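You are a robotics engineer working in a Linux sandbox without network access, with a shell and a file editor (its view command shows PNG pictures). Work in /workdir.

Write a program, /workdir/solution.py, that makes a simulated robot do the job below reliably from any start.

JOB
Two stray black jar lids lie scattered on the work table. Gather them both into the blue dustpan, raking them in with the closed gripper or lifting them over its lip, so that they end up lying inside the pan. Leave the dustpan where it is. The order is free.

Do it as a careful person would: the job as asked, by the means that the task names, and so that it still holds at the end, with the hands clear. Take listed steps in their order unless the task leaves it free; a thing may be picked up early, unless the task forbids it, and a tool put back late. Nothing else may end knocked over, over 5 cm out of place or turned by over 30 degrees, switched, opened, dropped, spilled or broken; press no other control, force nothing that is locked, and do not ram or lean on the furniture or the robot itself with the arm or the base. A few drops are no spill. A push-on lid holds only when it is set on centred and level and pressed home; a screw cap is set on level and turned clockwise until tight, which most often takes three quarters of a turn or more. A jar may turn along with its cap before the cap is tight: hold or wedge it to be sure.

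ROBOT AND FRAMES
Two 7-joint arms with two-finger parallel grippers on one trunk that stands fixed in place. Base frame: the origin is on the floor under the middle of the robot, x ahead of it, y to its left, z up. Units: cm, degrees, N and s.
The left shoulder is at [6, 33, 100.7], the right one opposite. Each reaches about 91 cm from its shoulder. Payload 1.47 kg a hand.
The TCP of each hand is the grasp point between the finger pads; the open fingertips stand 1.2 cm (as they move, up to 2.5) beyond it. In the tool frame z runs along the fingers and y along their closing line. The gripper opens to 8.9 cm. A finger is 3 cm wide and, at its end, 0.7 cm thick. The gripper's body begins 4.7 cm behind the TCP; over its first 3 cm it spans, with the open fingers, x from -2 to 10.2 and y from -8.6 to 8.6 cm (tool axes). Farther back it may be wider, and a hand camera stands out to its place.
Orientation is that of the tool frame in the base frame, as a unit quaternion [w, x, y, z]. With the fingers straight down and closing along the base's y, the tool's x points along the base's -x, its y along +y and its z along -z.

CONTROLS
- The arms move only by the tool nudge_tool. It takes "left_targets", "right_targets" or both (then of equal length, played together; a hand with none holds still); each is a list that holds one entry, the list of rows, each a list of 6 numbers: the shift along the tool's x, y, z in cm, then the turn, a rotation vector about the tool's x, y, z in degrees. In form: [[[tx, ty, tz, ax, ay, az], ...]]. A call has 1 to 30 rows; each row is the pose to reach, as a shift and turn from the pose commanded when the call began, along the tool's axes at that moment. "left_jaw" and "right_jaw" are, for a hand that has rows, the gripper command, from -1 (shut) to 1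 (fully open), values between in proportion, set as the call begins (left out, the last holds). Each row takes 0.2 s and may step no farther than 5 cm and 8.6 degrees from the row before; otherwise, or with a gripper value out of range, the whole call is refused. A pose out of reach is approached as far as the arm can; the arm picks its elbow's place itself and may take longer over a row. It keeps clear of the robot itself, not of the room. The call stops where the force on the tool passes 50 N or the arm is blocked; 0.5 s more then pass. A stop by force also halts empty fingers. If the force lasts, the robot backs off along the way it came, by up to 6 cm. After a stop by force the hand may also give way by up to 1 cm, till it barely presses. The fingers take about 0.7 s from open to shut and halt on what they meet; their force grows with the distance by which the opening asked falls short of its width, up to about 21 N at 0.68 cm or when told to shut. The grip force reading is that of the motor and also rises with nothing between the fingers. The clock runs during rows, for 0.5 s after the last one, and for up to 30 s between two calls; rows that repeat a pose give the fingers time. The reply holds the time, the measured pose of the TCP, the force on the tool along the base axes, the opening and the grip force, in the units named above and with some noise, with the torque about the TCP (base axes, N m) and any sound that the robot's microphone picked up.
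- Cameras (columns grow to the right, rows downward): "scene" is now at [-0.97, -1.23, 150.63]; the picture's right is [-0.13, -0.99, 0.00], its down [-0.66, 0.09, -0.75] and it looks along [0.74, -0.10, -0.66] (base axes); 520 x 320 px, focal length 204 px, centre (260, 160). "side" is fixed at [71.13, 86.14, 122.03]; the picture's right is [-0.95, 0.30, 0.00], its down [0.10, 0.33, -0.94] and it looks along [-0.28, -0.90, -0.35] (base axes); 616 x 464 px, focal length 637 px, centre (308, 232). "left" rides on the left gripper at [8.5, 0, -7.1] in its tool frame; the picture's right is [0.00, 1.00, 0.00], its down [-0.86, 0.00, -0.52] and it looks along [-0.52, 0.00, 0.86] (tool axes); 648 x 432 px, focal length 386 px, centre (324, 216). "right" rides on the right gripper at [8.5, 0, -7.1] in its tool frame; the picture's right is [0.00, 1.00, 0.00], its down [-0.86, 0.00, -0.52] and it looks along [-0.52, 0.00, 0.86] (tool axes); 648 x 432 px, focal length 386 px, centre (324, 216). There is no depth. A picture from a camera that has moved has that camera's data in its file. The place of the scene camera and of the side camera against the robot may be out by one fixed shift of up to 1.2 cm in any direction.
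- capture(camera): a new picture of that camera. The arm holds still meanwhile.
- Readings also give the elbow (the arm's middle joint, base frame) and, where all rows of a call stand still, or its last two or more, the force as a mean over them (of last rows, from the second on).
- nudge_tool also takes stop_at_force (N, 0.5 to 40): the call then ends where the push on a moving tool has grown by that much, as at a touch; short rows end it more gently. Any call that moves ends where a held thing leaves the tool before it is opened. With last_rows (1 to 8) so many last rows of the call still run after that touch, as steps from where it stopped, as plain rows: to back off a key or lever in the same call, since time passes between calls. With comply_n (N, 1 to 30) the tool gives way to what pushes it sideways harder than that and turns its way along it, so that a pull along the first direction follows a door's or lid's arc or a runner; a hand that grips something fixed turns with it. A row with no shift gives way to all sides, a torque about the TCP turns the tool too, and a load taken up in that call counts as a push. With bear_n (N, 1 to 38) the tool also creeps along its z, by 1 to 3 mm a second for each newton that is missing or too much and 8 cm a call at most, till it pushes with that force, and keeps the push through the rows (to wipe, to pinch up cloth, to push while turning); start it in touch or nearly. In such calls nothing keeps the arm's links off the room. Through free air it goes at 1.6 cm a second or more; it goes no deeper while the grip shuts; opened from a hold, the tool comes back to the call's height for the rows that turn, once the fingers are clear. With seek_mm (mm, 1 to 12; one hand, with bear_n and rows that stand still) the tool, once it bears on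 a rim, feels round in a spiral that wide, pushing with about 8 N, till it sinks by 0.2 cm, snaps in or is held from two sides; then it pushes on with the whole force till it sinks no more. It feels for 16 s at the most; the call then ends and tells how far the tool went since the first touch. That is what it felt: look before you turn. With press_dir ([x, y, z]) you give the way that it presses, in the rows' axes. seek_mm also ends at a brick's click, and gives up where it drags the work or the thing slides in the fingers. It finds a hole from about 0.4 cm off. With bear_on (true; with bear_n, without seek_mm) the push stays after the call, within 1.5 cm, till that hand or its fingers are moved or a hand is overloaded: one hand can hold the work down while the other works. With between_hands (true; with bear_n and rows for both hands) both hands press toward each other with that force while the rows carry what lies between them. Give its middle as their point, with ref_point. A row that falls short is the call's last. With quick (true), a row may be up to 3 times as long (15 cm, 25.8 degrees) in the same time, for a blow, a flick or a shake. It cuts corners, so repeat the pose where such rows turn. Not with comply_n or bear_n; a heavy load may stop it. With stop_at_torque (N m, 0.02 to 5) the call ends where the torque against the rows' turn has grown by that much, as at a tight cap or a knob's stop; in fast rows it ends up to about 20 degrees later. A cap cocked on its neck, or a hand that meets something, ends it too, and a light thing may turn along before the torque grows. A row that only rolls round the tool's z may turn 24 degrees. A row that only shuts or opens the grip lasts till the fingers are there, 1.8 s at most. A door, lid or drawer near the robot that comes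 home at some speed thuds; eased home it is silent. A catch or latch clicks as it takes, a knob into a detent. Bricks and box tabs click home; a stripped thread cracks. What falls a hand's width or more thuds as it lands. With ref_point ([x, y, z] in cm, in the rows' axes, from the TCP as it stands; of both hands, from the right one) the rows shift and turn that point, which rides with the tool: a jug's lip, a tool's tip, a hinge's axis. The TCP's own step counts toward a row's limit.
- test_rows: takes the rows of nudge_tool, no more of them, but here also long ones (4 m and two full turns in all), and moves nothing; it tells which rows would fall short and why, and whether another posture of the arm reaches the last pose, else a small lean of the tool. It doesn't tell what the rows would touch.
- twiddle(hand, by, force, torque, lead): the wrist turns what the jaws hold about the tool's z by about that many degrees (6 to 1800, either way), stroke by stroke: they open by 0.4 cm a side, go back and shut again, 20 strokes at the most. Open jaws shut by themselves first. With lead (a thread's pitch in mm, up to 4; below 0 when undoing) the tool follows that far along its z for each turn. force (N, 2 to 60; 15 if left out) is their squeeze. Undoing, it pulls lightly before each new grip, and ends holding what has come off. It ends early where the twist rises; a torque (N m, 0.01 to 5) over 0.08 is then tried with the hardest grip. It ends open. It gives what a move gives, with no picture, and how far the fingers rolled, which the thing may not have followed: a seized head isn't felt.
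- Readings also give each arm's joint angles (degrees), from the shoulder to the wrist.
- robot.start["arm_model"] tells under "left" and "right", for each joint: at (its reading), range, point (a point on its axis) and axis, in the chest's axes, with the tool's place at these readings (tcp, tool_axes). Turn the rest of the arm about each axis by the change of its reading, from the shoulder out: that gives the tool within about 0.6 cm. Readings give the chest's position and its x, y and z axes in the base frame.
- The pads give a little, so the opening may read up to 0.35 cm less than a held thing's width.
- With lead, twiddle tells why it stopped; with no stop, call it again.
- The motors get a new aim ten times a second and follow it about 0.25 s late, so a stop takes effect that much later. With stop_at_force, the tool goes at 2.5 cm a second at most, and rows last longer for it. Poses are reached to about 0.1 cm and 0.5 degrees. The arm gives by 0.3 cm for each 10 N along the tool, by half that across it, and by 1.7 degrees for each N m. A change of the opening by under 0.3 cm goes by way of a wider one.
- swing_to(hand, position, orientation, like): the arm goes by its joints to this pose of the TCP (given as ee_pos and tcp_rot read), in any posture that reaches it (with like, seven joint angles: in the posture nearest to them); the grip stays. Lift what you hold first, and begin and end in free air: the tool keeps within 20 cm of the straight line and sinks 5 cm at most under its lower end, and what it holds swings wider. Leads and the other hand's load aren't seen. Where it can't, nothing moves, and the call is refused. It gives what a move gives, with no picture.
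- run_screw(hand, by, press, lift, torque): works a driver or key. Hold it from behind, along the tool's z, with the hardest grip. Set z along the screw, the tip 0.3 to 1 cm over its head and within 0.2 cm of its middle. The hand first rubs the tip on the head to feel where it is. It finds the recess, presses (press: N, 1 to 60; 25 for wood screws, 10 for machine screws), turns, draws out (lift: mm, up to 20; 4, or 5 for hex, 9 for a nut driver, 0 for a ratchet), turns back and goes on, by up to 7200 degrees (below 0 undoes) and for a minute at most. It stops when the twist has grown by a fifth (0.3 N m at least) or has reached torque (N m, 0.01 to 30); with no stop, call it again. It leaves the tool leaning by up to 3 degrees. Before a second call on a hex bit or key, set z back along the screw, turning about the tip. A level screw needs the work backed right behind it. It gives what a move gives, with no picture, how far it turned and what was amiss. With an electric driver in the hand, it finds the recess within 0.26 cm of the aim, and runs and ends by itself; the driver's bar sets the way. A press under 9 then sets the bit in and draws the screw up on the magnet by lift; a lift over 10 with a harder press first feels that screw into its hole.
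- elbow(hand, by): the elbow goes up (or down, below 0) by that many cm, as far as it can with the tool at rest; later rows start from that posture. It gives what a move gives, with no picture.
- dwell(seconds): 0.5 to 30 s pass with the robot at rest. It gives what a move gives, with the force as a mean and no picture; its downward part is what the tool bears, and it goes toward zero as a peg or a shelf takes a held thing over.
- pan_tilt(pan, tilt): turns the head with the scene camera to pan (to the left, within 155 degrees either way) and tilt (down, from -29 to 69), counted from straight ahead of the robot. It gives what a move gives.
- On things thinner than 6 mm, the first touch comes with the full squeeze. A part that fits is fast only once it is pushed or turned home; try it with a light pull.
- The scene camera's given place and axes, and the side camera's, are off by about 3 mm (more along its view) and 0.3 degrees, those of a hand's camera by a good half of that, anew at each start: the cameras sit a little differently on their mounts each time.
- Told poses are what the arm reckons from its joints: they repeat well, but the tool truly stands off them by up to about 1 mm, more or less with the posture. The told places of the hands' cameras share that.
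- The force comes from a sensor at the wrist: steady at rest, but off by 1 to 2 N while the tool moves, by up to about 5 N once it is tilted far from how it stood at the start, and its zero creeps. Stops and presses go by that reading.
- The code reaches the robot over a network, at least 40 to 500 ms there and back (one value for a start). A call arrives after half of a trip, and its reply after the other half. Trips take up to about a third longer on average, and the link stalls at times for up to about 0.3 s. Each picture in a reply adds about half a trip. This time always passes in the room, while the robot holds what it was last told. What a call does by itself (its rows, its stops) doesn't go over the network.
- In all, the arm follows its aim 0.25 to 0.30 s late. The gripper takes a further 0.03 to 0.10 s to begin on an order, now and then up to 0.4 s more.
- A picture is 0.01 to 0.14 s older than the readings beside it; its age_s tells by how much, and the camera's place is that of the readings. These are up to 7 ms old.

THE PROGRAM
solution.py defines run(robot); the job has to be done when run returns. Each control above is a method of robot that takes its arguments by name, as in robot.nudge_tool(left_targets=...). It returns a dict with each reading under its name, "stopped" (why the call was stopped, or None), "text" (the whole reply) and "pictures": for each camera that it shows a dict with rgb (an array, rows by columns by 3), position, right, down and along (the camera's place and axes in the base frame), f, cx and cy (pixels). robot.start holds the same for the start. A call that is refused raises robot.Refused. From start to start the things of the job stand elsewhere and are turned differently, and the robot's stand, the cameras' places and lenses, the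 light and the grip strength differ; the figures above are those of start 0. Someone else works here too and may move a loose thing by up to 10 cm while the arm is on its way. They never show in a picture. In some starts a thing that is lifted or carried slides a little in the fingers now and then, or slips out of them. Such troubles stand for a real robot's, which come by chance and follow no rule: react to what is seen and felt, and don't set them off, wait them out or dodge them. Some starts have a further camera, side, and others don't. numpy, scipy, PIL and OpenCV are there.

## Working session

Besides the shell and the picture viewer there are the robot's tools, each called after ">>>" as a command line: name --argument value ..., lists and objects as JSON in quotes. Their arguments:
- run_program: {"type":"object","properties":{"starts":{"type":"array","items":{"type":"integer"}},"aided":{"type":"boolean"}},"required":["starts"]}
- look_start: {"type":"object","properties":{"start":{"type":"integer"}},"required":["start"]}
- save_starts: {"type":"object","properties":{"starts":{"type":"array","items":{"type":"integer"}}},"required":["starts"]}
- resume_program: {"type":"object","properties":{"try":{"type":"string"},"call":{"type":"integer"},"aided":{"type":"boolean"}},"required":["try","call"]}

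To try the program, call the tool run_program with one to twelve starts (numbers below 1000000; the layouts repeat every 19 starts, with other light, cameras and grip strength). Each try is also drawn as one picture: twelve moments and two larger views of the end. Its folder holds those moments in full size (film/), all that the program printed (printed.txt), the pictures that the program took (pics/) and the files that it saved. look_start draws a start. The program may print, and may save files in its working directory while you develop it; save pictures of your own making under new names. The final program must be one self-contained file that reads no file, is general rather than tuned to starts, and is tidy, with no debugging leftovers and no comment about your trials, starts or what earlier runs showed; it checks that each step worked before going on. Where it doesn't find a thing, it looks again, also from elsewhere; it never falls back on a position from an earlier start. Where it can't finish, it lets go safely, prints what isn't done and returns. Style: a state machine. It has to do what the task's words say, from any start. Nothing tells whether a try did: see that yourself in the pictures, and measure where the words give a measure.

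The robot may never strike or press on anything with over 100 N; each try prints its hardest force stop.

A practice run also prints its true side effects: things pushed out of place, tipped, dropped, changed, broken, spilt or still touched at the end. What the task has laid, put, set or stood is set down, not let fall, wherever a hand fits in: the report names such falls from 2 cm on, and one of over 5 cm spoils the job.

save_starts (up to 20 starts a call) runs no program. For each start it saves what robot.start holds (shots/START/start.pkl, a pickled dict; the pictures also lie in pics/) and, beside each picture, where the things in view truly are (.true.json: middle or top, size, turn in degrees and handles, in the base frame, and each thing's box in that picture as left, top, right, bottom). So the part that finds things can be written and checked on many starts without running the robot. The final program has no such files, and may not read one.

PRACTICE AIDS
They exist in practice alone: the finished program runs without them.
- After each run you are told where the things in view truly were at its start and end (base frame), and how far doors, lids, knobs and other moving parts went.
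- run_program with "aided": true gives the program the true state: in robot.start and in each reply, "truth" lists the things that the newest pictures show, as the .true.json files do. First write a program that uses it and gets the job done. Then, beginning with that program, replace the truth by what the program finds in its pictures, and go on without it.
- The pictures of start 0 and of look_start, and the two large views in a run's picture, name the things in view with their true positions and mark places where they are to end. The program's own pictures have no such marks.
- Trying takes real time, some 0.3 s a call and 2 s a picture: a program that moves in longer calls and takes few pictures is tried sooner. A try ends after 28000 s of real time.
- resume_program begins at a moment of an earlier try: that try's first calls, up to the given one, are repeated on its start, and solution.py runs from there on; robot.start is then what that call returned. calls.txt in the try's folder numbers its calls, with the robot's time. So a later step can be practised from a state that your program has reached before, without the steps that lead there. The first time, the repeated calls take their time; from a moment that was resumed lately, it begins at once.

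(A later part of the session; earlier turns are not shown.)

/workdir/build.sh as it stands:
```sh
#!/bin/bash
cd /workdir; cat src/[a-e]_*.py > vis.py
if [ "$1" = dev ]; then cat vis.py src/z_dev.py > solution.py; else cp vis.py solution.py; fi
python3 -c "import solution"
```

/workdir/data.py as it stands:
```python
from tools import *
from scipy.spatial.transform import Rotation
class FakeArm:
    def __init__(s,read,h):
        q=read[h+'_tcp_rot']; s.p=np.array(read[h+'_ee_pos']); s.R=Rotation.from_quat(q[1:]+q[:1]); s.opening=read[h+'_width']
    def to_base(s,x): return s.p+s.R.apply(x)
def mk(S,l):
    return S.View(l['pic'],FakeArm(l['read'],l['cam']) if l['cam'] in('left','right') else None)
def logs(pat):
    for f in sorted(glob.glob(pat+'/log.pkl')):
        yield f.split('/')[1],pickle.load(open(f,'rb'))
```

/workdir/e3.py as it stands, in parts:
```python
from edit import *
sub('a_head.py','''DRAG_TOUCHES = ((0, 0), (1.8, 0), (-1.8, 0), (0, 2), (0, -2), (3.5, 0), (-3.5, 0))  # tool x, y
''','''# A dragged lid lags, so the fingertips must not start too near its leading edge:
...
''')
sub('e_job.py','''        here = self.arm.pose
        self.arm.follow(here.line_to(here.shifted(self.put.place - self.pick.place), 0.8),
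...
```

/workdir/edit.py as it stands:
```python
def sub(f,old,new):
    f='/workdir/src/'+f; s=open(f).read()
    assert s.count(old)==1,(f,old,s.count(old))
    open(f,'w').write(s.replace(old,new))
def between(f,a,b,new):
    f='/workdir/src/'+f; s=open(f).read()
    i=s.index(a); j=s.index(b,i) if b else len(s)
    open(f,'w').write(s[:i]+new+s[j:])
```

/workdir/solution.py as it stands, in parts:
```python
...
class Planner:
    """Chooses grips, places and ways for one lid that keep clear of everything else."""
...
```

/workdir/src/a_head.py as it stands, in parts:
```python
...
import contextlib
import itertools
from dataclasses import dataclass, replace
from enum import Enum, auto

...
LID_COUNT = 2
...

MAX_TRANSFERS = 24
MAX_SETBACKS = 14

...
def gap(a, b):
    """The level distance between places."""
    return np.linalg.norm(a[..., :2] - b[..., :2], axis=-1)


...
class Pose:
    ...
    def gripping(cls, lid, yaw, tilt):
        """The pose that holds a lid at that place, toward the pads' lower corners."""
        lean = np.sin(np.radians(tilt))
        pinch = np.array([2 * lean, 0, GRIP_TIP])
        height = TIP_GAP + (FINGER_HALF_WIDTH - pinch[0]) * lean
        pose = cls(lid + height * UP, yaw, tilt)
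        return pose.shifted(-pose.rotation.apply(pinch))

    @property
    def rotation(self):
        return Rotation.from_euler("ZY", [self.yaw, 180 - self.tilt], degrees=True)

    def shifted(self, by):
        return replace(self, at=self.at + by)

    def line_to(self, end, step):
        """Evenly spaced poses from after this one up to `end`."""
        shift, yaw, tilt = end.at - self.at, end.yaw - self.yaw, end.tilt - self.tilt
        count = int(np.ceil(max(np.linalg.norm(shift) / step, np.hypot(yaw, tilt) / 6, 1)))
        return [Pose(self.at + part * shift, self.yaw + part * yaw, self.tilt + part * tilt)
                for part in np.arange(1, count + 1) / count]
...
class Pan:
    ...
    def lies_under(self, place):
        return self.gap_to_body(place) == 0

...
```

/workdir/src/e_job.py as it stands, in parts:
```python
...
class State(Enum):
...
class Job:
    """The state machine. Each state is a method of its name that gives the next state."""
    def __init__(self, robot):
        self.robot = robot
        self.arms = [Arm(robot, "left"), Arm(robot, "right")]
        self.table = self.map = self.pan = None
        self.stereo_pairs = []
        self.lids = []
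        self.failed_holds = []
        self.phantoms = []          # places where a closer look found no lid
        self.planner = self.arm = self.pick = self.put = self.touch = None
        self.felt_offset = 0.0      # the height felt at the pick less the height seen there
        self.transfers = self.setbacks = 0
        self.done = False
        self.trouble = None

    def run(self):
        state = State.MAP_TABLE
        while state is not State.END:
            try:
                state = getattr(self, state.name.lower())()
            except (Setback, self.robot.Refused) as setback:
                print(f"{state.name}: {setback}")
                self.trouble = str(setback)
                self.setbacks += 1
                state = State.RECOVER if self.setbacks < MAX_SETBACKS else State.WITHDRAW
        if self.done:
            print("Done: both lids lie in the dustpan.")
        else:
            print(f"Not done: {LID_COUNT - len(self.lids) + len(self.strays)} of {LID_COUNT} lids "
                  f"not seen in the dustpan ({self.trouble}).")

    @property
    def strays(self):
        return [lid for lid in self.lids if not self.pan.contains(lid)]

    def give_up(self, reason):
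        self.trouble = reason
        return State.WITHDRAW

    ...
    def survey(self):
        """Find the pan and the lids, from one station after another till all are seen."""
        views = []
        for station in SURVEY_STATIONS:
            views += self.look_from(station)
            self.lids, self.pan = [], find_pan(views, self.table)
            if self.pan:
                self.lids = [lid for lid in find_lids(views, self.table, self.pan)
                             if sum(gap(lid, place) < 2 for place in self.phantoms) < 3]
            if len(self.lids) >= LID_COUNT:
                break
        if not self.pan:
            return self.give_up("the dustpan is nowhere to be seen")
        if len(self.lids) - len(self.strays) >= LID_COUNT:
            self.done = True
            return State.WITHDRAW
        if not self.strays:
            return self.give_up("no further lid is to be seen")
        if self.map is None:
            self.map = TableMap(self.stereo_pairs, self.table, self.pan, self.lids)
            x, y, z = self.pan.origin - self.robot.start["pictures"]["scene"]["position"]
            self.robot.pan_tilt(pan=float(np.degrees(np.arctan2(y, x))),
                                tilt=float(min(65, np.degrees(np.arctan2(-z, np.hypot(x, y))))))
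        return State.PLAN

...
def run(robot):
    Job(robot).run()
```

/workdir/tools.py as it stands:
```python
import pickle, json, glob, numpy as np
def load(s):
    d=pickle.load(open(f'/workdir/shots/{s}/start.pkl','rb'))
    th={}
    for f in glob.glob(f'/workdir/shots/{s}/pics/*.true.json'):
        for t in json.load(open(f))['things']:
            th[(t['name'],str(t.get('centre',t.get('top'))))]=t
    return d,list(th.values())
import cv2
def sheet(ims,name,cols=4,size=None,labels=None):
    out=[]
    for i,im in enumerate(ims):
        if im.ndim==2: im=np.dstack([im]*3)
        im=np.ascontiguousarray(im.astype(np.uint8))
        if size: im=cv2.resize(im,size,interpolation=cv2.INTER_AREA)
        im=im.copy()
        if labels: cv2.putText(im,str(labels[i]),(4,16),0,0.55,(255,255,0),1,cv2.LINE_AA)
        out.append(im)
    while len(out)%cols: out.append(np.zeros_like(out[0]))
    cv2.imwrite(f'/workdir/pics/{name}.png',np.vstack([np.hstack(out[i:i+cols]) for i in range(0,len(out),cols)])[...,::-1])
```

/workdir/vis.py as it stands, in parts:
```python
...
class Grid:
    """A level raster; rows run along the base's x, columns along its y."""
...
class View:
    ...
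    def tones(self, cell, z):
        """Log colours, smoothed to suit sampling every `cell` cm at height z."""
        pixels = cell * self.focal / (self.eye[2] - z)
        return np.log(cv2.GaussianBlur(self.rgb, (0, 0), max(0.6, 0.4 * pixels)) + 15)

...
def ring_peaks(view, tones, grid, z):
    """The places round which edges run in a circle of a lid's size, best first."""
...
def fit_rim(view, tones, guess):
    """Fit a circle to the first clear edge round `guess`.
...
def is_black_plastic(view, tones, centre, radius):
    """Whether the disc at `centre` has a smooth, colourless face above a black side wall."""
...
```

>>> run_program --starts '[59,60,61,63,79,85]' --aided true

```text
start 59: the program ran to its end; ended at 361 s after 180 calls; force stops 0; side effects: none; picture: runs/009_start59/film.png
truly, at the start (base frame, cm): jar lid middle [62.0, -17.0, 82.5], turned -90.0 degrees; dustpan top [62.7, 19.5, 82.5], turned 88.0 degrees; jar lid middle [73.0, -23.0, 82.5], turned -90.0 degrees; dustpan middle [62.6, 15.7, 85.2], turned 88.0 degrees
truly, at the end (base frame, cm): jar lid middle [55.1, 19.4, 82.9], turned -76.0 degrees; dustpan top [62.8, 19.5, 82.5], turned 88.0 degrees; jar lid middle [67.2, 20.0, 82.9], turned -36.0 degrees; dustpan middle [62.6, 15.8, 85.2], turned 88.0 degrees; pigment jar middle [85.1, -20.2, 84.3], turned -35.0 degrees
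truly, parts that move: lid drawer slides from 0 (shut) to 360 (open) mm: 0 at the start, 0 to 0 on the way, 0 at the end
CARRY: TEST DROP at [-13.8  -6.4  10.1]
CARRY: TEST DROP at [-15.7  -6.5   6.8]
Done: both lids lie in the dustpan.

start 60: the program ran to its end; ended at 185 s after 109 calls; force stops 0; side effects: none; picture: runs/009_start60/film.png
truly, at the start (base frame, cm): jar lid middle [62.0, -12.0, 82.5], turned -90.0 degrees; dustpan top [65.7, 30.3, 82.5], turned 89.0 degrees; jar lid middle [73.0, -18.0, 82.5], turned -90.0 degrees; dustpan middle [65.7, 26.5, 85.2], turned 89.0 degrees
truly, at the end (base frame, cm): jar lid middle [70.5, 31.2, 82.9], turned -48.0 degrees; dustpan top [65.7, 30.3, 82.5], turned 89.0 degrees; jar lid middle [61.3, 30.4, 82.9], turned 13.0 degrees; dustpan middle [65.7, 26.5, 85.2], turned 89.0 degrees; pigment jar middle [85.1, -15.2, 84.3], turned -35.0 degrees
truly, parts that move: lid drawer slides from 0 (shut) to 360 (open) mm: 0 at the start, 0 to 0 on the way, 0 at the end
CARRY: stopped in row 15 (left hand): the held thing left the tool; the commanded pose is now the measured one
CARRY: TEST DROP at [-13.9   6.6   9. ]
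Done: both lids lie in the dustpan.

start 61: the program ran to its end; ended at 232 s after 124 calls; force stops 0; side effects: none; picture: runs/009_start61/film.png
truly, at the start (base frame, cm): jar lid middle [67.0, -12.0, 82.5], turned -90.0 degrees; dustpan top [70.3, 21.3, 82.5], turned 91.0 degrees; jar lid middle [78.0, -18.0, 82.5], turned -90.0 degrees; dustpan middle [70.4, 17.5, 85.2], turned 91.0 degrees
truly, at the end (base frame, cm): jar lid middle [66.1, 22.0, 82.9], turned -71.0 degrees; dustpan top [70.3, 21.3, 82.5], turned 91.0 degrees; jar lid middle [75.0, 22.3, 82.9], turned -74.0 degrees; dustpan middle [70.4, 17.5, 85.2], turned 91.0 degrees
truly, parts that move: lid drawer slides from 0 (shut) to 360 (open) mm: 0 at the start, 0 to 0 on the way, 0 at the end
CARRY: TEST DROP at [-13.7   6.6  11. ]
CARRY: TEST DROP at [-14.1   6.3   9. ]
Done: both lids lie in the dustpan.

start 63: the program ran to its end; ended at 225 s after 110 calls; force stops 0; side effects: none; picture: runs/009_start63/film.png
truly, at the start (base frame, cm): jar lid middle [57.0, -12.0, 82.5], turned -90.0 degrees; dustpan top [58.4, 25.1, 82.5], turned 87.0 degrees; jar lid middle [68.0, -18.0, 82.5], turned -90.0 degrees; dustpan middle [58.2, 21.3, 85.2], turned 87.0 degrees
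truly, at the end (base frame, cm): jar lid middle [53.5, 26.2, 82.9], turned -50.0 degrees; dustpan top [58.4, 25.1, 82.5], turned 87.0 degrees; jar lid middle [62.6, 25.8, 82.9], turned -113.0 degrees; dustpan middle [58.2, 21.3, 85.2], turned 87.0 degrees; pigment jar middle [80.1, -15.2, 84.3], turned -35.0 degrees; pigment jar middle [81.0, -23.7, 84.3], turned 85.0 degrees; pigment jar middle [84.4, -19.0, 84.3], turned -70.0 degrees; pigment jar middle [85.2, -12.9, 84.3], turned -170.0 degrees
truly, parts that move: lid drawer slides from 0 (shut) to 360 (open) mm: 0 at the start, 0 to 0 on the way, 0 at the end
CARRY: TEST DROP at [-15.7   6.7   6.7]
CARRY: stopped in row 8 (right hand): the held thing left the tool; the commanded pose is now the measured one
CARRY: TEST DROP at [-13.8  -6.5   8.8]
Done: both lids lie in the dustpan.

start 79: the program ran to its end; ended at 319 s after 191 calls; force stops 0; side effects: none; picture: runs/009_start79/film.png
truly, at the start (base frame, cm): jar lid middle [62.0, -12.0, 82.5], turned -90.0 degrees; dustpan top [65.7, 30.3, 82.5], turned 89.0 degrees; jar lid middle [73.0, -18.0, 82.5], turned -90.0 degrees; dustpan middle [65.7, 26.5, 85.2], turned 89.0 degrees
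truly, at the end (base frame, cm): jar lid middle [61.2, 30.3, 82.9], turned -17.0 degrees; dustpan top [65.7, 30.3, 82.5], turned 89.0 degrees; jar lid middle [70.2, 31.1, 82.9], turned -53.0 degrees; dustpan middle [65.7, 26.5, 85.2], turned 89.0 degrees; pigment jar middle [85.1, -15.2, 84.3], turned -35.0 degrees
truly, parts that move: lid drawer slides from 0 (shut) to 360 (open) mm: 0 at the start, 0 to 0 on the way, 0 at the end
CARRY: TEST DROP at [-13.8  -6.4   9. ]
CARRY: stopped in row 10 (right hand): the held thing left the tool; the commanded pose is now the measured one
CARRY: TEST DROP at [-13.8  -6.3   9. ]
Done: both lids lie in the dustpan.

start 85: the program ran to its end; ended at 328 s after 166 calls; force stops 0; side effects: none; picture: runs/009_start85/film.png
truly, at the start (base frame, cm): jar lid middle [67.0, -12.0, 82.5], turned -90.0 degrees; dustpan top [70.1, 16.4, 82.5], turned 81.0 degrees; jar lid middle [78.0, -18.0, 82.5], turned -90.0 degrees; dustpan middle [69.5, 12.7, 85.2], turned 81.0 degrees
truly, at the end (base frame, cm): jar lid middle [66.1, 17.8, 82.9], turned -10.0 degrees; dustpan top [70.1, 16.4, 82.5], turned 81.0 degrees; jar lid middle [75.1, 17.2, 82.9], turned -82.0 degrees; dustpan middle [69.5, 12.7, 85.2], turned 81.0 degrees
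truly, parts that move: lid drawer slides from 0 (shut) to 360 (open) mm: 0 at the start, 0 to 0 on the way, 0 at the end
CARRY: TEST DROP at [-13.8   6.6  10.6]
CARRY: TEST DROP at [-13.9   6.6  10.7]
Done: both lids lie in the dustpan.
```

```bash
cd /workdir && for d in runs/009*; do echo "== $d"; awk '/^DRAG/{d=1;n=0} /^(SURVEY|RECOVER)/{d=0} d&&/nudge/{n++; if(n==3) z=$7; if(n==4) print "      z",z,"->",$7,"F",$11,$12,$13} /plan|!!/' $d/out.txt | sed -E 's/, 8[123]\.[0-9]\]/]/g; s/ +/ /g' | cut -c1-100; done
```

```text
== runs/009_start59
 plan left ([61.7, -17.1], -32, 15, 0.0) ([67.0, 20.0], -2, 15, 0.44)
 !! TEST DROP at [-13.8 -6.4 10.1]
 plan left [0. 0. 0.] ([68.6, 4.8], -14, 0, 0.45) ([66.8, 0.1], -14, 0, 1.3)
 z 85.51] -> 85.51] F [-0.5, 2.3, 7.1]
 plan right [ 0. 0. -0.] ([67.4, 1.3], 19, 5, 0.93) ([70.1, -3.0], 19, 5, 0.18)
 z 85.62] -> 85.59] F [-0.9, 1.7, 5.9]
 plan right [-1.5 0.3 0. ] ([69.4, -1.5], 16, 0, 1.04) ([73.1, -8.7], 16, 0, 0.21)
 z 85.47] -> 85.47] F [-1.5, 1.5, 5.9]
 plan right ([72.0, -6.0], 12, 5, 0.0) ([55.0, 19.4], 13, 5, 3.03)
 plan right ([72.8, -23.0], -2, 0, 0.0) ([62.0, -12.0], 11, 0, 3.44)
 plan left ([61.7, -12.0], -29, 5, 0.0) ([67.0, 20.1], -2, 5, 0.32)
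 !! TEST DROP at [-15.7 -6.5 6.8]
 plan left [0. 0. 0.] ([68.0, 3.2], -16, 5, 3.69) ([67.4, -1.7], -16, 5, 0.73)
 z 85.64] -> 85.64] F [1.0, 2.3, 5.5]
 plan right [-0.3 1. 0. ] ([67.7, -0.3], -6, 0, 0.28) ([70.0, -7.4], -6, 0, -0.15)
 z 85.49] -> 85.48] F [-0.2, 1.4, 3.9]
 plan right ([69.3, -4.9], 14, 0, 0.15) ([62.0, -12.0], 11, 0, 3.23)
 plan left ([61.7, -12.0], -29, 5, 0.0) ([67.1, 20.0], -2, 5, 0.33)
== runs/009_start60
 plan left ([61.9, -11.8], -29, 5, 0.0) ([70.1, 31.2], 8, 5, 0.44)
 !! stopped in row 15 (left hand): the held thing left the tool; the commanded pose is now the measu
 plan left ([69.2, 1.3], -17, 5, 0.0) ([70.1, 31.2], 8, 5, 0.44)
 plan right ([73.0, -17.8], 3, 0, 0.0) ([62.0, -9.0], 13, 0, 2.91)
 plan left ([61.8, -8.8], -27, 0, 0.0) ([61.2, 30.3], 43, 0, 0.35)
 !! TEST DROP at [-13.9 6.6 9. ]
 plan left [0. 0. 0.] ([59.4, 16.5], -7, 0, 0.0) ([59.0, 11.5], -7, 0, -0.05)
 z 85.49] -> 85.46] F [-1.3, 1.3, 5.3]
 plan left ([59.1, 12.8], 1, 0, 0.36) ([61.1, 30.2], 43, 0, 0.35)
== runs/009_start61
 plan left ([67.0, -12.0], -26, 15, 0.0) ([74.9, 22.1], 1, 15, 0.45)
 !! TEST DROP at [-13.7 6.6 11. ]
 plan left [0. 0. 0.] ([63.6, 7.5], -14, 0, 0.06) ([63.5, 2.5], -14, 0, -0.05)
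 z 85.47] -> 85.51] F [-0.1, 2.3, 6.3]
 plan left ([63.7, 4.3], -4, 0, 1.15) ([65.9, 22.1], 0, 0, 0.31)
 plan right ([78.0, -18.0], 2, 10, 0.0) ([65.0, -3.0], 17, 10, 3.63)
 plan left ([65.1, -2.9], 3, 0, 0.2) ([74.8, 22.1], 1, 0, 0.31)
 !! TEST DROP at [-14.1 6.3 9. ]
 plan left [0. 0. 0.] ([64.3, 6.9], 10, 0, 0.2) ([63.3, 2.0], 10, 0, -0.1)
 z 85.5] -> 85.48] F [-0.3, 2.9, 7.3]
 plan left ([63.8, 3.6], -5, 0, 0.41) ([74.8, 22.1], 1, 0, 0.31)
== runs/009_start63
 plan left ([56.7, -12.0], -32, 0, 0.0) ([53.7, 26.2], 2, 0, 0.34)
 !! TEST DROP at [-15.7 6.7 6.7]
 plan left ([50.7, 9.4], -18, 0, 1.37) ([53.6, 26.1], 2, 0, 0.34)
 plan right ([67.7, -18.0], 4, 0, 0.0) ([60.5, -10.5], 12, 0, 2.76)
 !! stopped in row 8 (right hand): the held thing left the tool; the commanded pose is now the measu
 plan left ([60.0, -10.2], -29, 0, 0.0) ([62.6, 25.8], 3, 0, 0.34)
 !! TEST DROP at [-13.8 -6.5 8.8]
 plan left [-0.8 0.6 -0. ] ([63.7, 10.9], -11, 0, 0.09) ([70.3, 6.4], -11, 0, 0.08)
 z 85.44] -> 85.42] F [-1.6, 1.0, 4.4]
 plan left ([67.5, 8.2], 48, 0, 1.9) ([62.7, 25.8], 3, 0, 0.34)
== runs/009_start79
 plan left ([61.8, -12.0], -29, 5, 0.0) ([70.0, 31.0], 8, 5, 0.43)
 !! TEST DROP at [-13.8 -6.4 9. ]
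 plan left [0. 0. 0.] ([71.7, 15.9], -5, 0, 0.08) ([72.1, 10.9], -5, 0, 0.64)
 z 85.47] -> 85.44] F [-0.7, 1.9, 6.2]
 plan left [0.3 0.9 0. ] ([72.2, 12.7], -7, 0, 0.08) ([69.7, 5.1], -7, 0, 0.54)
 z 85.45] -> 85.45] F [0.2, 1.6, 5.7]
 plan left [0. 0. 0.] ([71.0, 7.5], -11, 0, 0.08) ([69.1, 2.9], -11, 0, 0.31)
 z 85.45] -> 85.43] F [0.2, 1.8, 6.5]
 plan left ([70.0, 4.4], -2, 0, 0.31) ([61.0, 30.1], 43, 0, 0.35)
 plan right ([72.9, -18.0], 3, 0, 0.0) ([62.0, -9.0], 13, 0, 2.96)
 !! stopped in row 10 (right hand): the held thing left the tool; the commanded pose is now the meas
 plan right ([67.9, -14.0], 7, 0, 0.0) ([62.0, -9.0], 13, 0, 2.7)
 plan left ([62.2, -8.8], -27, 0, 0.0) ([70.0, 31.1], 8, 0, 0.39)
 !! TEST DROP at [-13.8 -6.3 9. ]
 plan left [0. 0. 0.] ([72.0, 16.5], 20, 0, 0.75) ([70.7, 11.6], 20, 0, 1.05)
 z 85.44] -> 85.45] F [-0.2, 1.8, 6.1]
 plan left [ 0. 0. -0.] ([71.1, 13.0], 17, 5, 1.08) ([71.9, 8.0], 17, 5, 0.36)
 z 85.57] -> 85.54] F [-0.5, 1.6, 4.9]
 plan left [0.4 0.9 0. ] ([71.8, 9.3], 14, 0, 0.96) ([68.8, 1.9], 14, 0, 0.21)
 z 85.46] -> 85.44] F [0.5, 1.5, 6.0]
 plan left ([70.0, 4.4], -2, 0, 0.27) ([70.0, 31.1], 8, 0, 0.39)
== runs/009_start85
 plan right ([66.9, -12.4], -39, 0, 0.4) ([65.0, -15.0], 7, 0, 4.44)
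 plan left ([65.4, -15.2], -29, 15, 0.0) ([74.7, 17.4], -3, 15, 0.61)
 !! TEST DROP at [-13.8 6.6 10.6]
 plan left [ 0. 0. -0.] ([62.3, 3.8], -17, 0, 0.36) ([62.6, -1.2], -17, 0, 1.54)
 z 85.49] -> 85.49] F [-0.4, 1.6, 5.2]
 plan left ([62.5, 1.0], -20, 0, 1.45) ([65.7, 17.8], -4, 0, 0.34)
 plan right ([78.0, -18.3], 2, 10, 0.48) ([65.0, -15.0], 7, 10, 4.84)
 plan left ([65.6, -15.2], -29, 15, 0.0) ([74.8, 17.4], -3, 15, 0.61)
 !! TEST DROP at [-13.9 6.6 10.7]
 plan left [-0.1 1. -0. ] ([62.0, 3.6], 6, 0, 1.35) ([62.6, -4.4], 6, 0, 1.21)
 z 85.49] -> 85.5] F [-0.4, 2.1, 6.2]
 plan right [-1.4 0.8 0. ] ([62.5, -1.8], 19, 0, 1.44) ([64.0, -9.7], 19, 0, 0.54)
 z 85.5] -> 85.49] F [-0.2, 1.3, 4.7]
 plan right [-1.3 0.8 0. ] ([63.9, -7.4], 14, 0, 1.2) ([65.0, -15.3], 14, 0, -0.03)
 z 85.5] -> 85.5] F [-0.7, 1.2, 3.7]
 plan left ([65.1, -13.1], -4, 15, 2.89) ([74.8, 17.3], -3, 15, 0.61)
```

```bash
cd /workdir && cat > e4.py <<'E'
from edit import *
sub('a_head.py','MAX_TRANSFERS = 24\nMAX_SETBACKS = 14','MAX_TRANSFERS = 24\nMAX_SETBACKS = 6        # of one state, in a row')
sub('a_head.py','import itertools\n','import itertools\nfrom collections import Counter\n')
sub('e_job.py','        self.transfers = self.setbacks = 0\n','        self.transfers = 0\n')
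between('e_job.py','    def run(self):','    @property\n    def strays','''    def run(self):
        state, setbacks = State.MAP_TABLE, Counter()
        while state is not State.END:
            try:
                following = getattr(self, state.name.lower())()
                setbacks[state] = 0
            except (Setback, self.robot.Refused) as setback:
                print(f"{state.name}: {setback}")
                setbacks[state] += 1
                following = State.RECOVER
                if setbacks[state] >= MAX_SETBACKS:
                    following = self.give_up(str(setback))
            state = following
        if self.trouble is None:
            print("Done: both lids lie in the dustpan.")
        else:
            print(f"Not done: only {self.gathered} of {LID_COUNT} lids seen in the dustpan "
                  f"({self.trouble}).")

''')
sub('e_job.py','''    def give_up(self''','''    @property
    def gathered(self):
        return len(self.lids) - len(self.strays)

    def give_up(self''')
sub('e_job.py','''        self.done = False
        self.trouble = None
''','''        self.trouble = None         # why the job was given up
''')
sub('e_job.py','''        if len(self.lids) - len(self.strays) >= LID_COUNT:
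            self.done = True
''','''        if self.gathered >= LID_COUNT:
''')
E
python3 e4.py && cat > src/zz_move.py <<'E'
_survey = Job.survey; _grip = Job.grip; _n = Counter()
def _rand(self, r):
    rng = np.random.default_rng(int(self.robot.start['pictures']['scene']['rgb'].sum()) + sum(_n.values())); a = rng.uniform(0, 6.28)
    return r * np.array([np.cos(a), np.sin(a), 0])
def _s(self):
    out = _survey(self); _n['s'] += 1
    if _n['s'] == 1:
        k = int(np.argmin([gap(l, self.pan.origin) for l in self.lids])); d = _rand(self, 9); self.lids[k] = self.lids[k] + d; print('TEST lid belief', d.round(1))
    return out
def _g(self):
    out = _grip(self)
    if self.gathered == 1 and self.pan.lies_under(self.put.place) and not _n['g']:
        _n['g'] = 1; d = _rand(self, 6); print('TEST pan belief', d.round(1))
        self.pan = Pan(self.pan.origin + d, self.pan.yaw); self.put = replace(self.put, place=self.put.place + d)
        self.planner = Planner(self.arms, self.map, self.pan, self.planner.lid, [o + d for o in self.planner.other_lids], [])
    return out
Job.survey = _s; Job.grip = _g
E
./build.sh dev && cat src/zz_move.py >> solution.py && python3 -c "import solution"
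```

```text
(no output)
```

>>> run_program --starts '[57,58,62,64,68,71,78,82]' --aided true

```text
start 57: the program ran to its end; ended at 147 s after 88 calls; force stops 0; side effects: none; picture: runs/010_start57/film.png
truly, at the start (base frame, cm): jar lid middle [57.0, -7.0, 82.5], turned -90.0 degrees; dustpan top [58.0, 29.5, 82.5], turned -86.0 degrees; jar lid middle [68.0, -13.0, 82.5], turned -90.0 degrees; dustpan middle [57.7, 33.3, 85.2], turned -86.0 degrees
truly, at the end (base frame, cm): jar lid middle [53.6, 28.2, 82.9], turned -70.0 degrees; dustpan top [58.0, 29.5, 82.5], turned -86.0 degrees; jar lid middle [62.4, 28.9, 82.9], turned -55.0 degrees; dustpan middle [57.7, 33.3, 85.2], turned -86.0 degrees; pigment jar middle [80.1, -10.2, 84.3], turned -35.0 degrees; pigment jar middle [81.0, -18.7, 84.3], turned 85.0 degrees; pigment jar middle [84.4, -14.0, 84.3], turned -70.0 degrees; pigment jar middle [84.8, -22.9, 84.3], turned 170.0 degrees; pigment jar middle [85.2, -7.9, 84.3], turned -170.0 degrees
truly, parts that move: lid drawer slides from 0 (shut) to 360 (open) mm: 0 at the start, 0 to 0 on the way, 0 at the end
TEST lid belief [-1.1 -8.9  0. ]
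TEST pan belief [-0.5  6.   0. ]
CARRY: the dustpan is no longer where it was seen
Done: both lids lie in the dustpan.

start 58: the program ran to its end; ended at 136 s after 90 calls; force stops 0; side effects: none; picture: runs/010_start58/film.png
truly, at the start (base frame, cm): jar lid middle [67.0, -12.0, 82.5], turned -90.0 degrees; dustpan top [69.1, 24.9, 82.5], turned -82.0 degrees; jar lid middle [78.0, -18.0, 82.5], turned -90.0 degrees
truly, at the end (base frame, cm): jar lid middle [73.8, 25.8, 82.9], turned -35.0 degrees; dustpan top [69.1, 24.9, 82.5], turned -82.0 degrees; jar lid middle [64.9, 23.3, 82.9], turned -55.0 degrees; dustpan middle [68.6, 28.6, 85.2], turned -82.0 degrees
truly, parts that move: lid drawer slides from 0 (shut) to 360 (open) mm: 0 at the start, 0 to 0 on the way, 0 at the end
TEST lid belief [0.5 9.  0. ]
APPROACH: the lid lies 8.6 cm from where it was seen
TEST pan belief [-3.  -5.2  0. ]
CARRY: the dustpan is no longer where it was seen
Done: both lids lie in the dustpan.

start 62: the program ran to its end; ended at 123 s after 74 calls; force stops 0; side effects: none; picture: runs/010_start62/film.png
truly, at the start (base frame, cm): jar lid middle [62.0, -12.0, 82.5], turned -90.0 degrees; dustpan top [67.0, 20.0, 82.5], turned -90.0 degrees; jar lid middle [73.0, -18.0, 82.5], turned -90.0 degrees; dustpan middle [67.0, 23.8, 85.2], turned -90.0 degrees
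truly, at the end (base frame, cm): jar lid middle [71.5, 18.8, 82.9], turned -64.0 degrees; dustpan top [67.0, 20.0, 82.5], turned -90.0 degrees; jar lid middle [62.8, 17.9, 82.9], turned -61.0 degrees; dustpan middle [67.0, 23.8, 85.2], turned -90.0 degrees; pigment jar middle [85.1, -15.2, 84.3], turned -35.0 degrees
truly, parts that move: lid drawer slides from 0 (shut) to 360 (open) mm: 0 at the start, 0 to 0 on the way, 0 at the end
TEST lid belief [-4.3  7.9  0. ]
APPROACH: the lid lies 9.2 cm from where it was seen
TEST pan belief [3.3 5.  0. ]
CARRY: the dustpan is no longer where it was seen
Done: both lids lie in the dustpan.

start 64: the program ran to its end; ended at 173 s after 107 calls; force stops 0; side effects: none; picture: runs/010_start64/film.png
truly, at the start (base frame, cm): jar lid middle [62.0, -12.0, 82.5], turned -90.0 degrees; dustpan top [65.8, 21.3, 82.5], turned -84.0 degrees; jar lid middle [73.0, -18.0, 82.5], turned -90.0 degrees; dustpan middle [65.4, 25.1, 85.2], turned -84.0 degrees
truly, at the end (base frame, cm): jar lid middle [70.3, 22.1, 82.9], turned -13.0 degrees; dustpan top [65.8, 21.3, 82.5], turned -84.0 degrees; jar lid middle [61.3, 19.9, 82.9], turned -175.0 degrees; dustpan middle [65.4, 25.1, 85.2], turned -84.0 degrees; pigment jar middle [85.1, -15.2, 84.3], turned -35.0 degrees
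truly, parts that move: lid drawer slides from 0 (shut) to 360 (open) mm: 0 at the start, 0 to 0 on the way, 0 at the end
TEST lid belief [8.4 3.3 0. ]
APPROACH: no lid under the hand
TEST pan belief [ 5.7 -2.   0. ]
CARRY: the dustpan is no longer where it was seen
CARRY: stopped in row 3 (right hand): the held thing left the tool; the commanded pose is now the measured one
CARRY: stopped in row 11 (left hand): the held thing left the tool; the commanded pose is now the measured one
Done: both lids lie in the dustpan.

start 68: the program ran to its end; ended at 148 s after 93 calls; force stops 0; side effects: none; picture: runs/010_start68/film.png
truly, at the start (base frame, cm): jar lid middle [67.0, -12.0, 82.5], turned -90.0 degrees; dustpan top [68.4, 17.8, 82.5], turned -101.0 degrees; jar lid middle [78.0, -18.0, 82.5], turned -90.0 degrees; dustpan middle [69.1, 21.5, 85.2], turned -101.0 degrees
truly, at the end (base frame, cm): jar lid middle [72.5, 16.9, 82.9], turned -55.0 degrees; dustpan top [68.4, 18.2, 82.5], turned -101.0 degrees; jar lid middle [63.4, 17.8, 82.9], turned -82.0 degrees; dustpan middle [69.1, 21.9, 85.2], turned -101.0 degrees
truly, parts that move: lid drawer slides from 0 (shut) to 360 (open) mm: 0 at the start, 0 to 0 on the way, 0 at the end
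TEST lid belief [-2.3  8.7  0. ]
APPROACH: no lid under the hand
TEST pan belief [4.7 3.8 0. ]
CARRY: the dustpan is no longer where it was seen
CARRY: stopped in row 10 (right hand): the held thing left the tool; the commanded pose is now the measured one
Done: both lids lie in the dustpan.

start 71: the program ran to its end; ended at 171 s after 86 calls; force stops 0; side effects: none; picture: runs/010_start71/film.png
truly, at the start (base frame, cm): jar lid middle [67.0, -17.0, 82.5], turned -90.0 degrees; dustpan top [72.0, 15.0, 82.5], turned -90.0 degrees; jar lid middle [78.0, -23.0, 82.5], turned -90.0 degrees; dustpan middle [72.0, 18.8, 85.2], turned -90.0 degrees
truly, at the end (base frame, cm): jar lid middle [76.3, 15.1, 82.9], turned -40.0 degrees; dustpan top [72.0, 15.0, 82.5], turned -90.0 degrees; jar lid middle [65.9, 13.2, 82.9], turned -72.0 degrees; dustpan middle [72.0, 18.8, 85.2], turned -90.0 degrees
truly, parts that move: lid drawer slides from 0 (shut) to 360 (open) mm: 0 at the start, 0 to 0 on the way, 0 at the end
TEST lid belief [-1.1 -8.9  0. ]
TEST pan belief [-5.9  1.3  0. ]
CARRY: the dustpan is no longer where it was seen
Done: both lids lie in the dustpan.

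start 78: the program ran to its end; ended at 118 s after 74 calls; force stops 0; side effects: none; picture: runs/010_start78/film.png
truly, at the start (base frame, cm): jar lid middle [62.0, -17.0, 82.5], turned -90.0 degrees; dustpan top [62.7, 19.5, 82.5], turned 88.0 degrees; jar lid middle [73.0, -23.0, 82.5], turned -90.0 degrees; dustpan middle [62.6, 15.7, 85.2], turned 88.0 degrees
truly, at the end (base frame, cm): jar lid middle [67.6, 20.1, 82.9], turned -60.0 degrees; dustpan top [62.7, 19.5, 82.5], turned 88.0 degrees; jar lid middle [56.7, 19.7, 82.9], turned -88.0 degrees; dustpan middle [62.6, 15.7, 85.2], turned 88.0 degrees; pigment jar middle [85.1, -20.2, 84.3], turned -35.0 degrees
truly, parts that move: lid drawer slides from 0 (shut) to 360 (open) mm: 0 at the start, 0 to 0 on the way, 0 at the end
TEST lid belief [-6.4 -6.3  0. ]
APPROACH: the lid lies 8.9 cm from where it was seen
TEST pan belief [ 0.1 -6.   0. ]
CARRY: the dustpan is no longer where it was seen
Done: both lids lie in the dustpan.

start 82: the program ran to its end; ended at 221 s after 139 calls; force stops 0; side effects: none; picture: runs/010_start82/film.png
truly, at the start (base frame, cm): jar lid middle [57.0, -12.0, 82.5], turned -90.0 degrees; dustpan top [58.4, 25.1, 82.5], turned 87.0 degrees; jar lid middle [68.0, -18.0, 82.5], turned -90.0 degrees; dustpan middle [58.2, 21.3, 85.2], turned 87.0 degrees; pigment jar middle [80.1, -15.2, 84.3], turned -35.0 degrees; pigment jar middle [81.0, -23.7, 84.3], turned 85.0 degrees
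truly, at the end (base frame, cm): jar lid middle [56.3, -10.2, 82.5], turned -88.0 degrees; dustpan top [58.4, 25.1, 82.5], turned 87.0 degrees; jar lid middle [61.3, -8.8, 83.1], turned -110.0 degrees; pigment jar middle [80.1, -15.2, 84.3], turned -35.0 degrees; pigment jar middle [85.2, -12.9, 84.3], turned -170.0 degrees; pigment jar middle [84.4, -19.0, 84.3], turned -70.0 degrees; pigment jar middle [81.0, -23.7, 84.3], turned 85.0 degrees; pigment jar middle [90.8, -11.4, 84.3], turned 170.0 degrees; pigment jar middle [89.7, -17.2, 84.3], turned -80.0 degrees; pigment jar middle [88.0, -23.3, 84.3], turned -110.0 degrees; pigment jar middle [84.8, -27.9, 84.3], turned 170.0 degrees; pigment jar middle [95.3, -16.3, 84.3], turned -50.0 degrees; pigment jar middle [93.5, -21.7, 84.3], turned -150.0 degrees; pigment jar middle [97.3, -10.9, 84.3], turned 10.0 degrees; dustpan middle [58.2, 21.3, 85.2], turned 87.0 degrees; pigment jar middle [92.1, -27.2, 84.3], turned -70.0 degrees
truly, parts that move: lid drawer slides from 0 (shut) to 360 (open) mm: 0 at the start, 0 to 0 on the way, 0 at the end
TEST lid belief [-0.4 -9.   0. ]
STRADDLE: the lid isn't between the fingers
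DRAG: the right hand ended 1.4 cm and 0 degrees off
DRAG: the right hand ended 1.1 cm and 0 degrees off
DRAG: the right hand ended 1.1 cm and 0 degrees off
DRAG: the fingertips ran off the lid
STRADDLE: the lid isn't between the fingers
DRAG: the fingertips didn't come down on the lid
APPROACH: no lid under the hand
DRAG: the fingertips ran off the lid
Not done: only 0 of 2 lids seen in the dustpan (the fingertips ran off the lid).
```

```bash
cd /workdir && sed -E 's/\(\[[0-9. ,]*82.5\], 8[0-9].0\),?//; s/\[-?[0-9]+, -?[0-9]+, .*-?[0-9]+\]//; s/ +/ /g' runs/010_start82/out.txt | grep -vE 'swing|beside|^PLAN|^RECOVER|cpu' | cut -c1-130 | sed -n 3,62p; echo; sed -E 's/\[-?[0-9]+, -?[0-9]+, .*-?[0-9]+\]//; s/ +/ /g' runs/010_start68/out.txt | grep -vE 'swing|beside' | awk '/left the tool/{on=1} on' | cut -c1-130 | head -32
```

```text
SURVEY
 table 81.71 pan [58. 25.2 81.7] 88.0 lids [[56.4, -21.0, 81.7], [67.9, -18.1, 81.7]]
 plan right ([67.9, -18.1, 81.7], 4, 0, 0.0) ([60.5, -10.5, 81.7], 12, 0, 2.76)
APPROACH
 20.1 nudge right 8 [67.89, -18.04, 92.92] w 7.8 F [0.0, 0.3, -0.1] 
 lid [ 67.91 -18.17 81.71] felt 0.0
STRADDLE
 25.6 nudge right 20 [67.97, -18.12, 83.61] w 7.8 F [-0.6, 0.1, 0.7] stopped in row 13 (right hand): the force on the tool changed
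 26.7 nudge right 2 [67.83, -18.21, 84.29] w 7.8 F [-0.2, 0.6, -0.5] 
 lid [ 67.86 -18.17 81.71] felt 0.29
GRIP
 28.2 nudge right 2 [67.84, -18.19, 84.29] w 5.52 F [-0.2, 0.5, -0.4] 
CARRY
 30.4 nudge right 8 [60.38, -10.59, 86.08] w 5.47 F [0.3, -0.2, -0.3] 
SET_DOWN
 31.7 nudge right 15 [60.42, -10.58, 85.3] w 5.47 F [0.0, 0.4, 0.5] stopped in row 3 (right hand): the force on the tool changed b
 32.9 nudge right 2 [60.42, -10.58, 85.3] w 7.0 F [-0.1, 0.2, -0.2] 
 34.2 nudge right 4 [60.44, -10.54, 92.82] w 7.0 F [0.6, 0.0, -0.3] 
SURVEY
 36.0 nudge right 6 [54.02, -15.96, 114.63] w 8.88 F [-0.1, 0.3, -1.0] 
 truth [([57.0, -12.0, 82.5], 0), ([60.7, -10.5, 83.1], 13)]
 table 81.71 pan [58.1 25.2 81.7] 88.0 lids [[60.7, -10.5, 81.7], [56.8, -12.0, 81.7]]
 plan left ([60.7, -10.5, 81.7], 19, 0, 0.55) ([53.6, 26.4, 82.1], 2, 0, 0.33)
APPROACH
 54.5 nudge left 11 [60.65, -10.55, 93.12] w 7.8 F [0.1, 0.3, 0.1] 
 lid [ 60.69 -10.32 81.71] felt 0.29
STRADDLE
 60.3 nudge left 20 [60.71, -10.33, 83.59] w 7.8 F [0.0, -0.2, 0.7] stopped in row 14 (left hand): the force on the tool changed b
 !! the lid isn't between the fingers
 lid [ 60.69 -10.32 81.71] felt 0.29
 62.6 nudge left 4 [60.71, -10.34, 92.65] w 7.8 F [0.0, 0.3, -0.1] 
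SURVEY
 64.9 nudge left 8 [53.94, 16.15, 114.87] w 8.88 F [-0.5, 0.4, 0.1] 
 table 81.71 pan [58.2 25.1 81.7] 87.52 lids [[60.7, -10.6, 81.7], [56.9, -11.9, 81.7]]
 plan right [ 0.7 -1.4 -0. ] ([60.7, -10.6, 81.7], -12, 5, 1.34) ([64.0, -3.3, 81.7], -12, 5, -0.13)
APPROACH
 72.7 nudge right 7 [60.76, -10.59, 93.14] w 7.8 F [0.0, 0.3, 0.7] 
 lid [ 60.64 -10.77 81.71] felt 0.29
DRAG
 74.5 nudge right 2 [60.72, -10.65, 93.08] w 0.0 F [0.1, 0.1, 0.2] 
 75.4 nudge right 1 [62.55, -12.49, 93.28] w 0.0 F [-0.2, 0.1, -0.3] 
 79.5 nudge right 19 [62.64, -12.45, 86.13] w 0.0 F [-0.2, 0.2, 0.5] stopped in row 8 (right hand): the force on the tool changed 
 82.3 nudge right 11 [66.13, -4.97, 84.71] w 0.0 F [0.2, 0.3, -0.1] 
 !! the right hand ended 1.4 cm and 0 degrees off
 83.8 nudge right 4 [66.09, -5.03, 92.86] w 0.0 F [0.0, 0.0, -0.2] 
SURVEY
 86.6 nudge right 7 [54.05, -16.04, 114.61] w 8.88 F [-0.1, 0.0, -0.5] 
 truth [([56.7, -11.4, 82.5], 0), ([60.9, -9.8, 83.1], 13)]
 table 81.71 pan [58. 25.1 81.7] 88.0 lids [[56.4, -11.4, 81.7], [60.9, -10.0, 81.7]]
 plan right [ 0. 0. -0.] ([60.9, -10.0, 81.7], -35, 5, 1.11) ([65.9, -10.4, 81.7], -35, 5, 0.06)
APPROACH
 93.7 nudge right 7 [60.93, -10.02, 93.13] w 7.8 F [-0.1, 0.6, -0.4] 
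 lid [ 61. -10.17 81.71] felt 0.29
DRAG
 95.4 nudge right 2 [60.93, -10.03, 93.13] w 0.0 F [0.0, 0.3, -0.3] 
 96.2 nudge right 1 [61.99, -11.0, 93.3] w 0.0 F [0.0, 0.5, -0.5] 
 100.4 nudge right 19 [62.03, -10.96, 86.24] w 0.0 F [0.1, 0.1, 1.1] stopped in row 9 (right hand): the force on the tool changed 
 102.3 nudge right 7 [67.0, -11.35, 85.1] w 0.0 F [-0.3, 0.0, 0.0] 
 !! the right hand ended 1.1 cm and 0 degrees off
 103.7 nudge right 4 [66.95, -11.29, 92.85] w 0.0 F [-0.1, 0.3, -0.6] 

 114.8 nudge right 10 [63.77, 15.87, 86.29] w 0.0 F [0.4, 1.0, 0.0] stopped in row 10 (right hand): the held thing left the tool; 
 !! stopped in row 10 (right hand): the held thing left the tool; the commanded pose is now the measured one
RECOVER
 116.0 nudge right 3 [63.77, 15.83, 93.2] w 0.0 F [0.4, 0.4, 0.4] 
SURVEY
 118.4 nudge right 9 [54.15, -16.16, 114.5] w 8.89 F [-0.3, 0.1, 0.1] 
 truth [([72.4, 16.8, 82.9], 0), ([68.3, 18.1, 82.5], -101.0), ([66.7, 7.9, 83.1], 10)]
 table 82.08 pan [68.2 17.8 82.1] 259.0 lids [[66.7, 7.5, 82.6], [72.5, 16.5, 82.5]]
PLAN
 plan left ([66.7, 7.5, 82.6], -13, 0, 0.0) ([63.6, 17.6, 82.5], -5, 0, 0.35)
APPROACH
 126.1 nudge left 8 [66.74, 7.52, 94.05] w 7.75 F [0.0, 0.4, 0.0] 
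 lid [66.82 7.7 82.64] felt -0.14
STRADDLE
 132.5 nudge left 20 [66.91, 7.72, 84.1] w 7.75 F [-0.5, 0.5, 0.4] stopped in row 17 (left hand): the force on the tool changed by
 truth [([72.5, 16.8, 82.9], 0), ([68.3, 18.1, 82.5], -101.0), ([66.8, 7.9, 83.1], 10)]
 134.5 nudge left 2 [67.05, 8.0, 84.57] w 7.75 F [-0.1, 0.2, -0.1] 
 lid [67.13 8.08 82.64] felt -0.17
GRIP
 136.0 nudge left 2 [67.03, 8.03, 84.66] w 5.56 F [-1.3, 0.4, 2.1] 
CARRY
 138.5 nudge left 8 [63.59, 17.67, 86.06] w 5.56 F [0.1, 0.4, -0.7] 
 truth [([72.5, 16.9, 82.9], 0), ([68.3, 18.2, 82.5], -101.0), ([63.4, 17.8, 84.6], 9)]
SET_DOWN
 140.9 nudge left 15 [63.67, 17.67, 84.79] w 5.56 F [0.1, 0.1, 0.2] stopped in row 9 (left hand): the force on the tool changed by
 142.2 nudge left 2 [63.67, 17.67, 84.79] w 6.99 F [0.0, 0.1, -0.4] 
 144.4 nudge left 4 [63.6, 17.69, 93.17] w 6.99 F [-0.1, 0.2, -0.3] 
SURVEY
 146.3 nudge left 6 [53.91, 16.01, 114.65] w 8.89 F [-0.5, 0.2, 0.2] 
 truth [([72.5, 16.9, 82.9], 0), ([68.4, 18.2, 82.5], -101.0), ([63.4, 17.8, 82.9], 0)]
 table 82.08 pan [68.4 17.9 82.1] 259.0 lids [[63.4, 17.6, 82.5], [72.5, 16.6, 82.5]]
WITHDRAW
```

```bash
cd /workdir && cat > t10.py <<'E'
import re,glob,numpy as np
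O=[]
for f in sorted(glob.glob('runs/00[6-9]*/out.txt')+glob.glob('runs/01*/out.txt')):
    st=None
    for l in open(f):
        if re.match('[A-Z_]+$',l): st=l.strip(); first=True
        elif l.startswith('  plan'):
            z=[float(x) for x in re.findall(r'\(\[[-\d.]+, [-\d.]+, ([-\d.]+)\]',l)]
        elif 'nudge' in l and first:
            first=False; h=float(re.search(r'\[[-\d.]+, [-\d.]+, ([-\d.]+)\]',l).group(1))
            if st=='GRIP': g=h
            if st=='SET_DOWN': O.append((round(h-g-(z[1]-z[0]),2),f.split('/')[1]))
O.sort(); print(len(O),O[:3],np.median([o[0] for o in O]),O[-8:])
from data import *
import vis as S
ims=[]
for pat,ks in(('runs/010_start82',[1]),('runs/008_start63',[4])):
    for n,L in logs(pat):
        for k in ks:
            l=[l for l in L if l['tag']=='straddle'][k]; ims.append(l['pic']['rgb']); v=mk(S,l); c=np.array(l['read'][l['cam']+'_ee_pos'])
            g=S.Grid(c[:2]-8,c[:2]+8,0.125); t=v.tones(0.125,83)
            for p in S.ring_peaks(v,t,g,83)[:3]:
                r=S.fit_rim(v,t,p); print(n,(p-c)[:2].round(1),r and ((r[0]-c)[:2].round(2),round(r[1],2),round(r[2],2),S.is_black_plastic(v,t,r[0],r[1])))
sheet(ims,'a',2)
E
python3 t10.py
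```

```text
100 [(-0.87, '006_start1'), (-0.14, '007_start53'), (-0.12, '008_start60')] -0.01 [(0.14, '009_start85'), (0.21, '007_start50'), (0.23, '008_start66'), (0.23, '010_start68'), (0.34, '006_start9'), (0.41, '006_start9'), (1.0, '010_start57'), (1.01, '010_start82')]
010_start82 [-0.4 -0.1] (array([-0.24, -0.07]), np.float64(2.71), np.float64(0.78), np.False_)
010_start82 [-3.9 -1.6] (array([-3.98, -1.5 ]), np.float64(2.57), np.float64(0.73), np.False_)
008_start63 [-1.2  0.5] (array([-1.24,  0.75]), np.float64(2.7), np.float64(0.33), np.False_)
008_start63 [-1.5 -3.4] None
```

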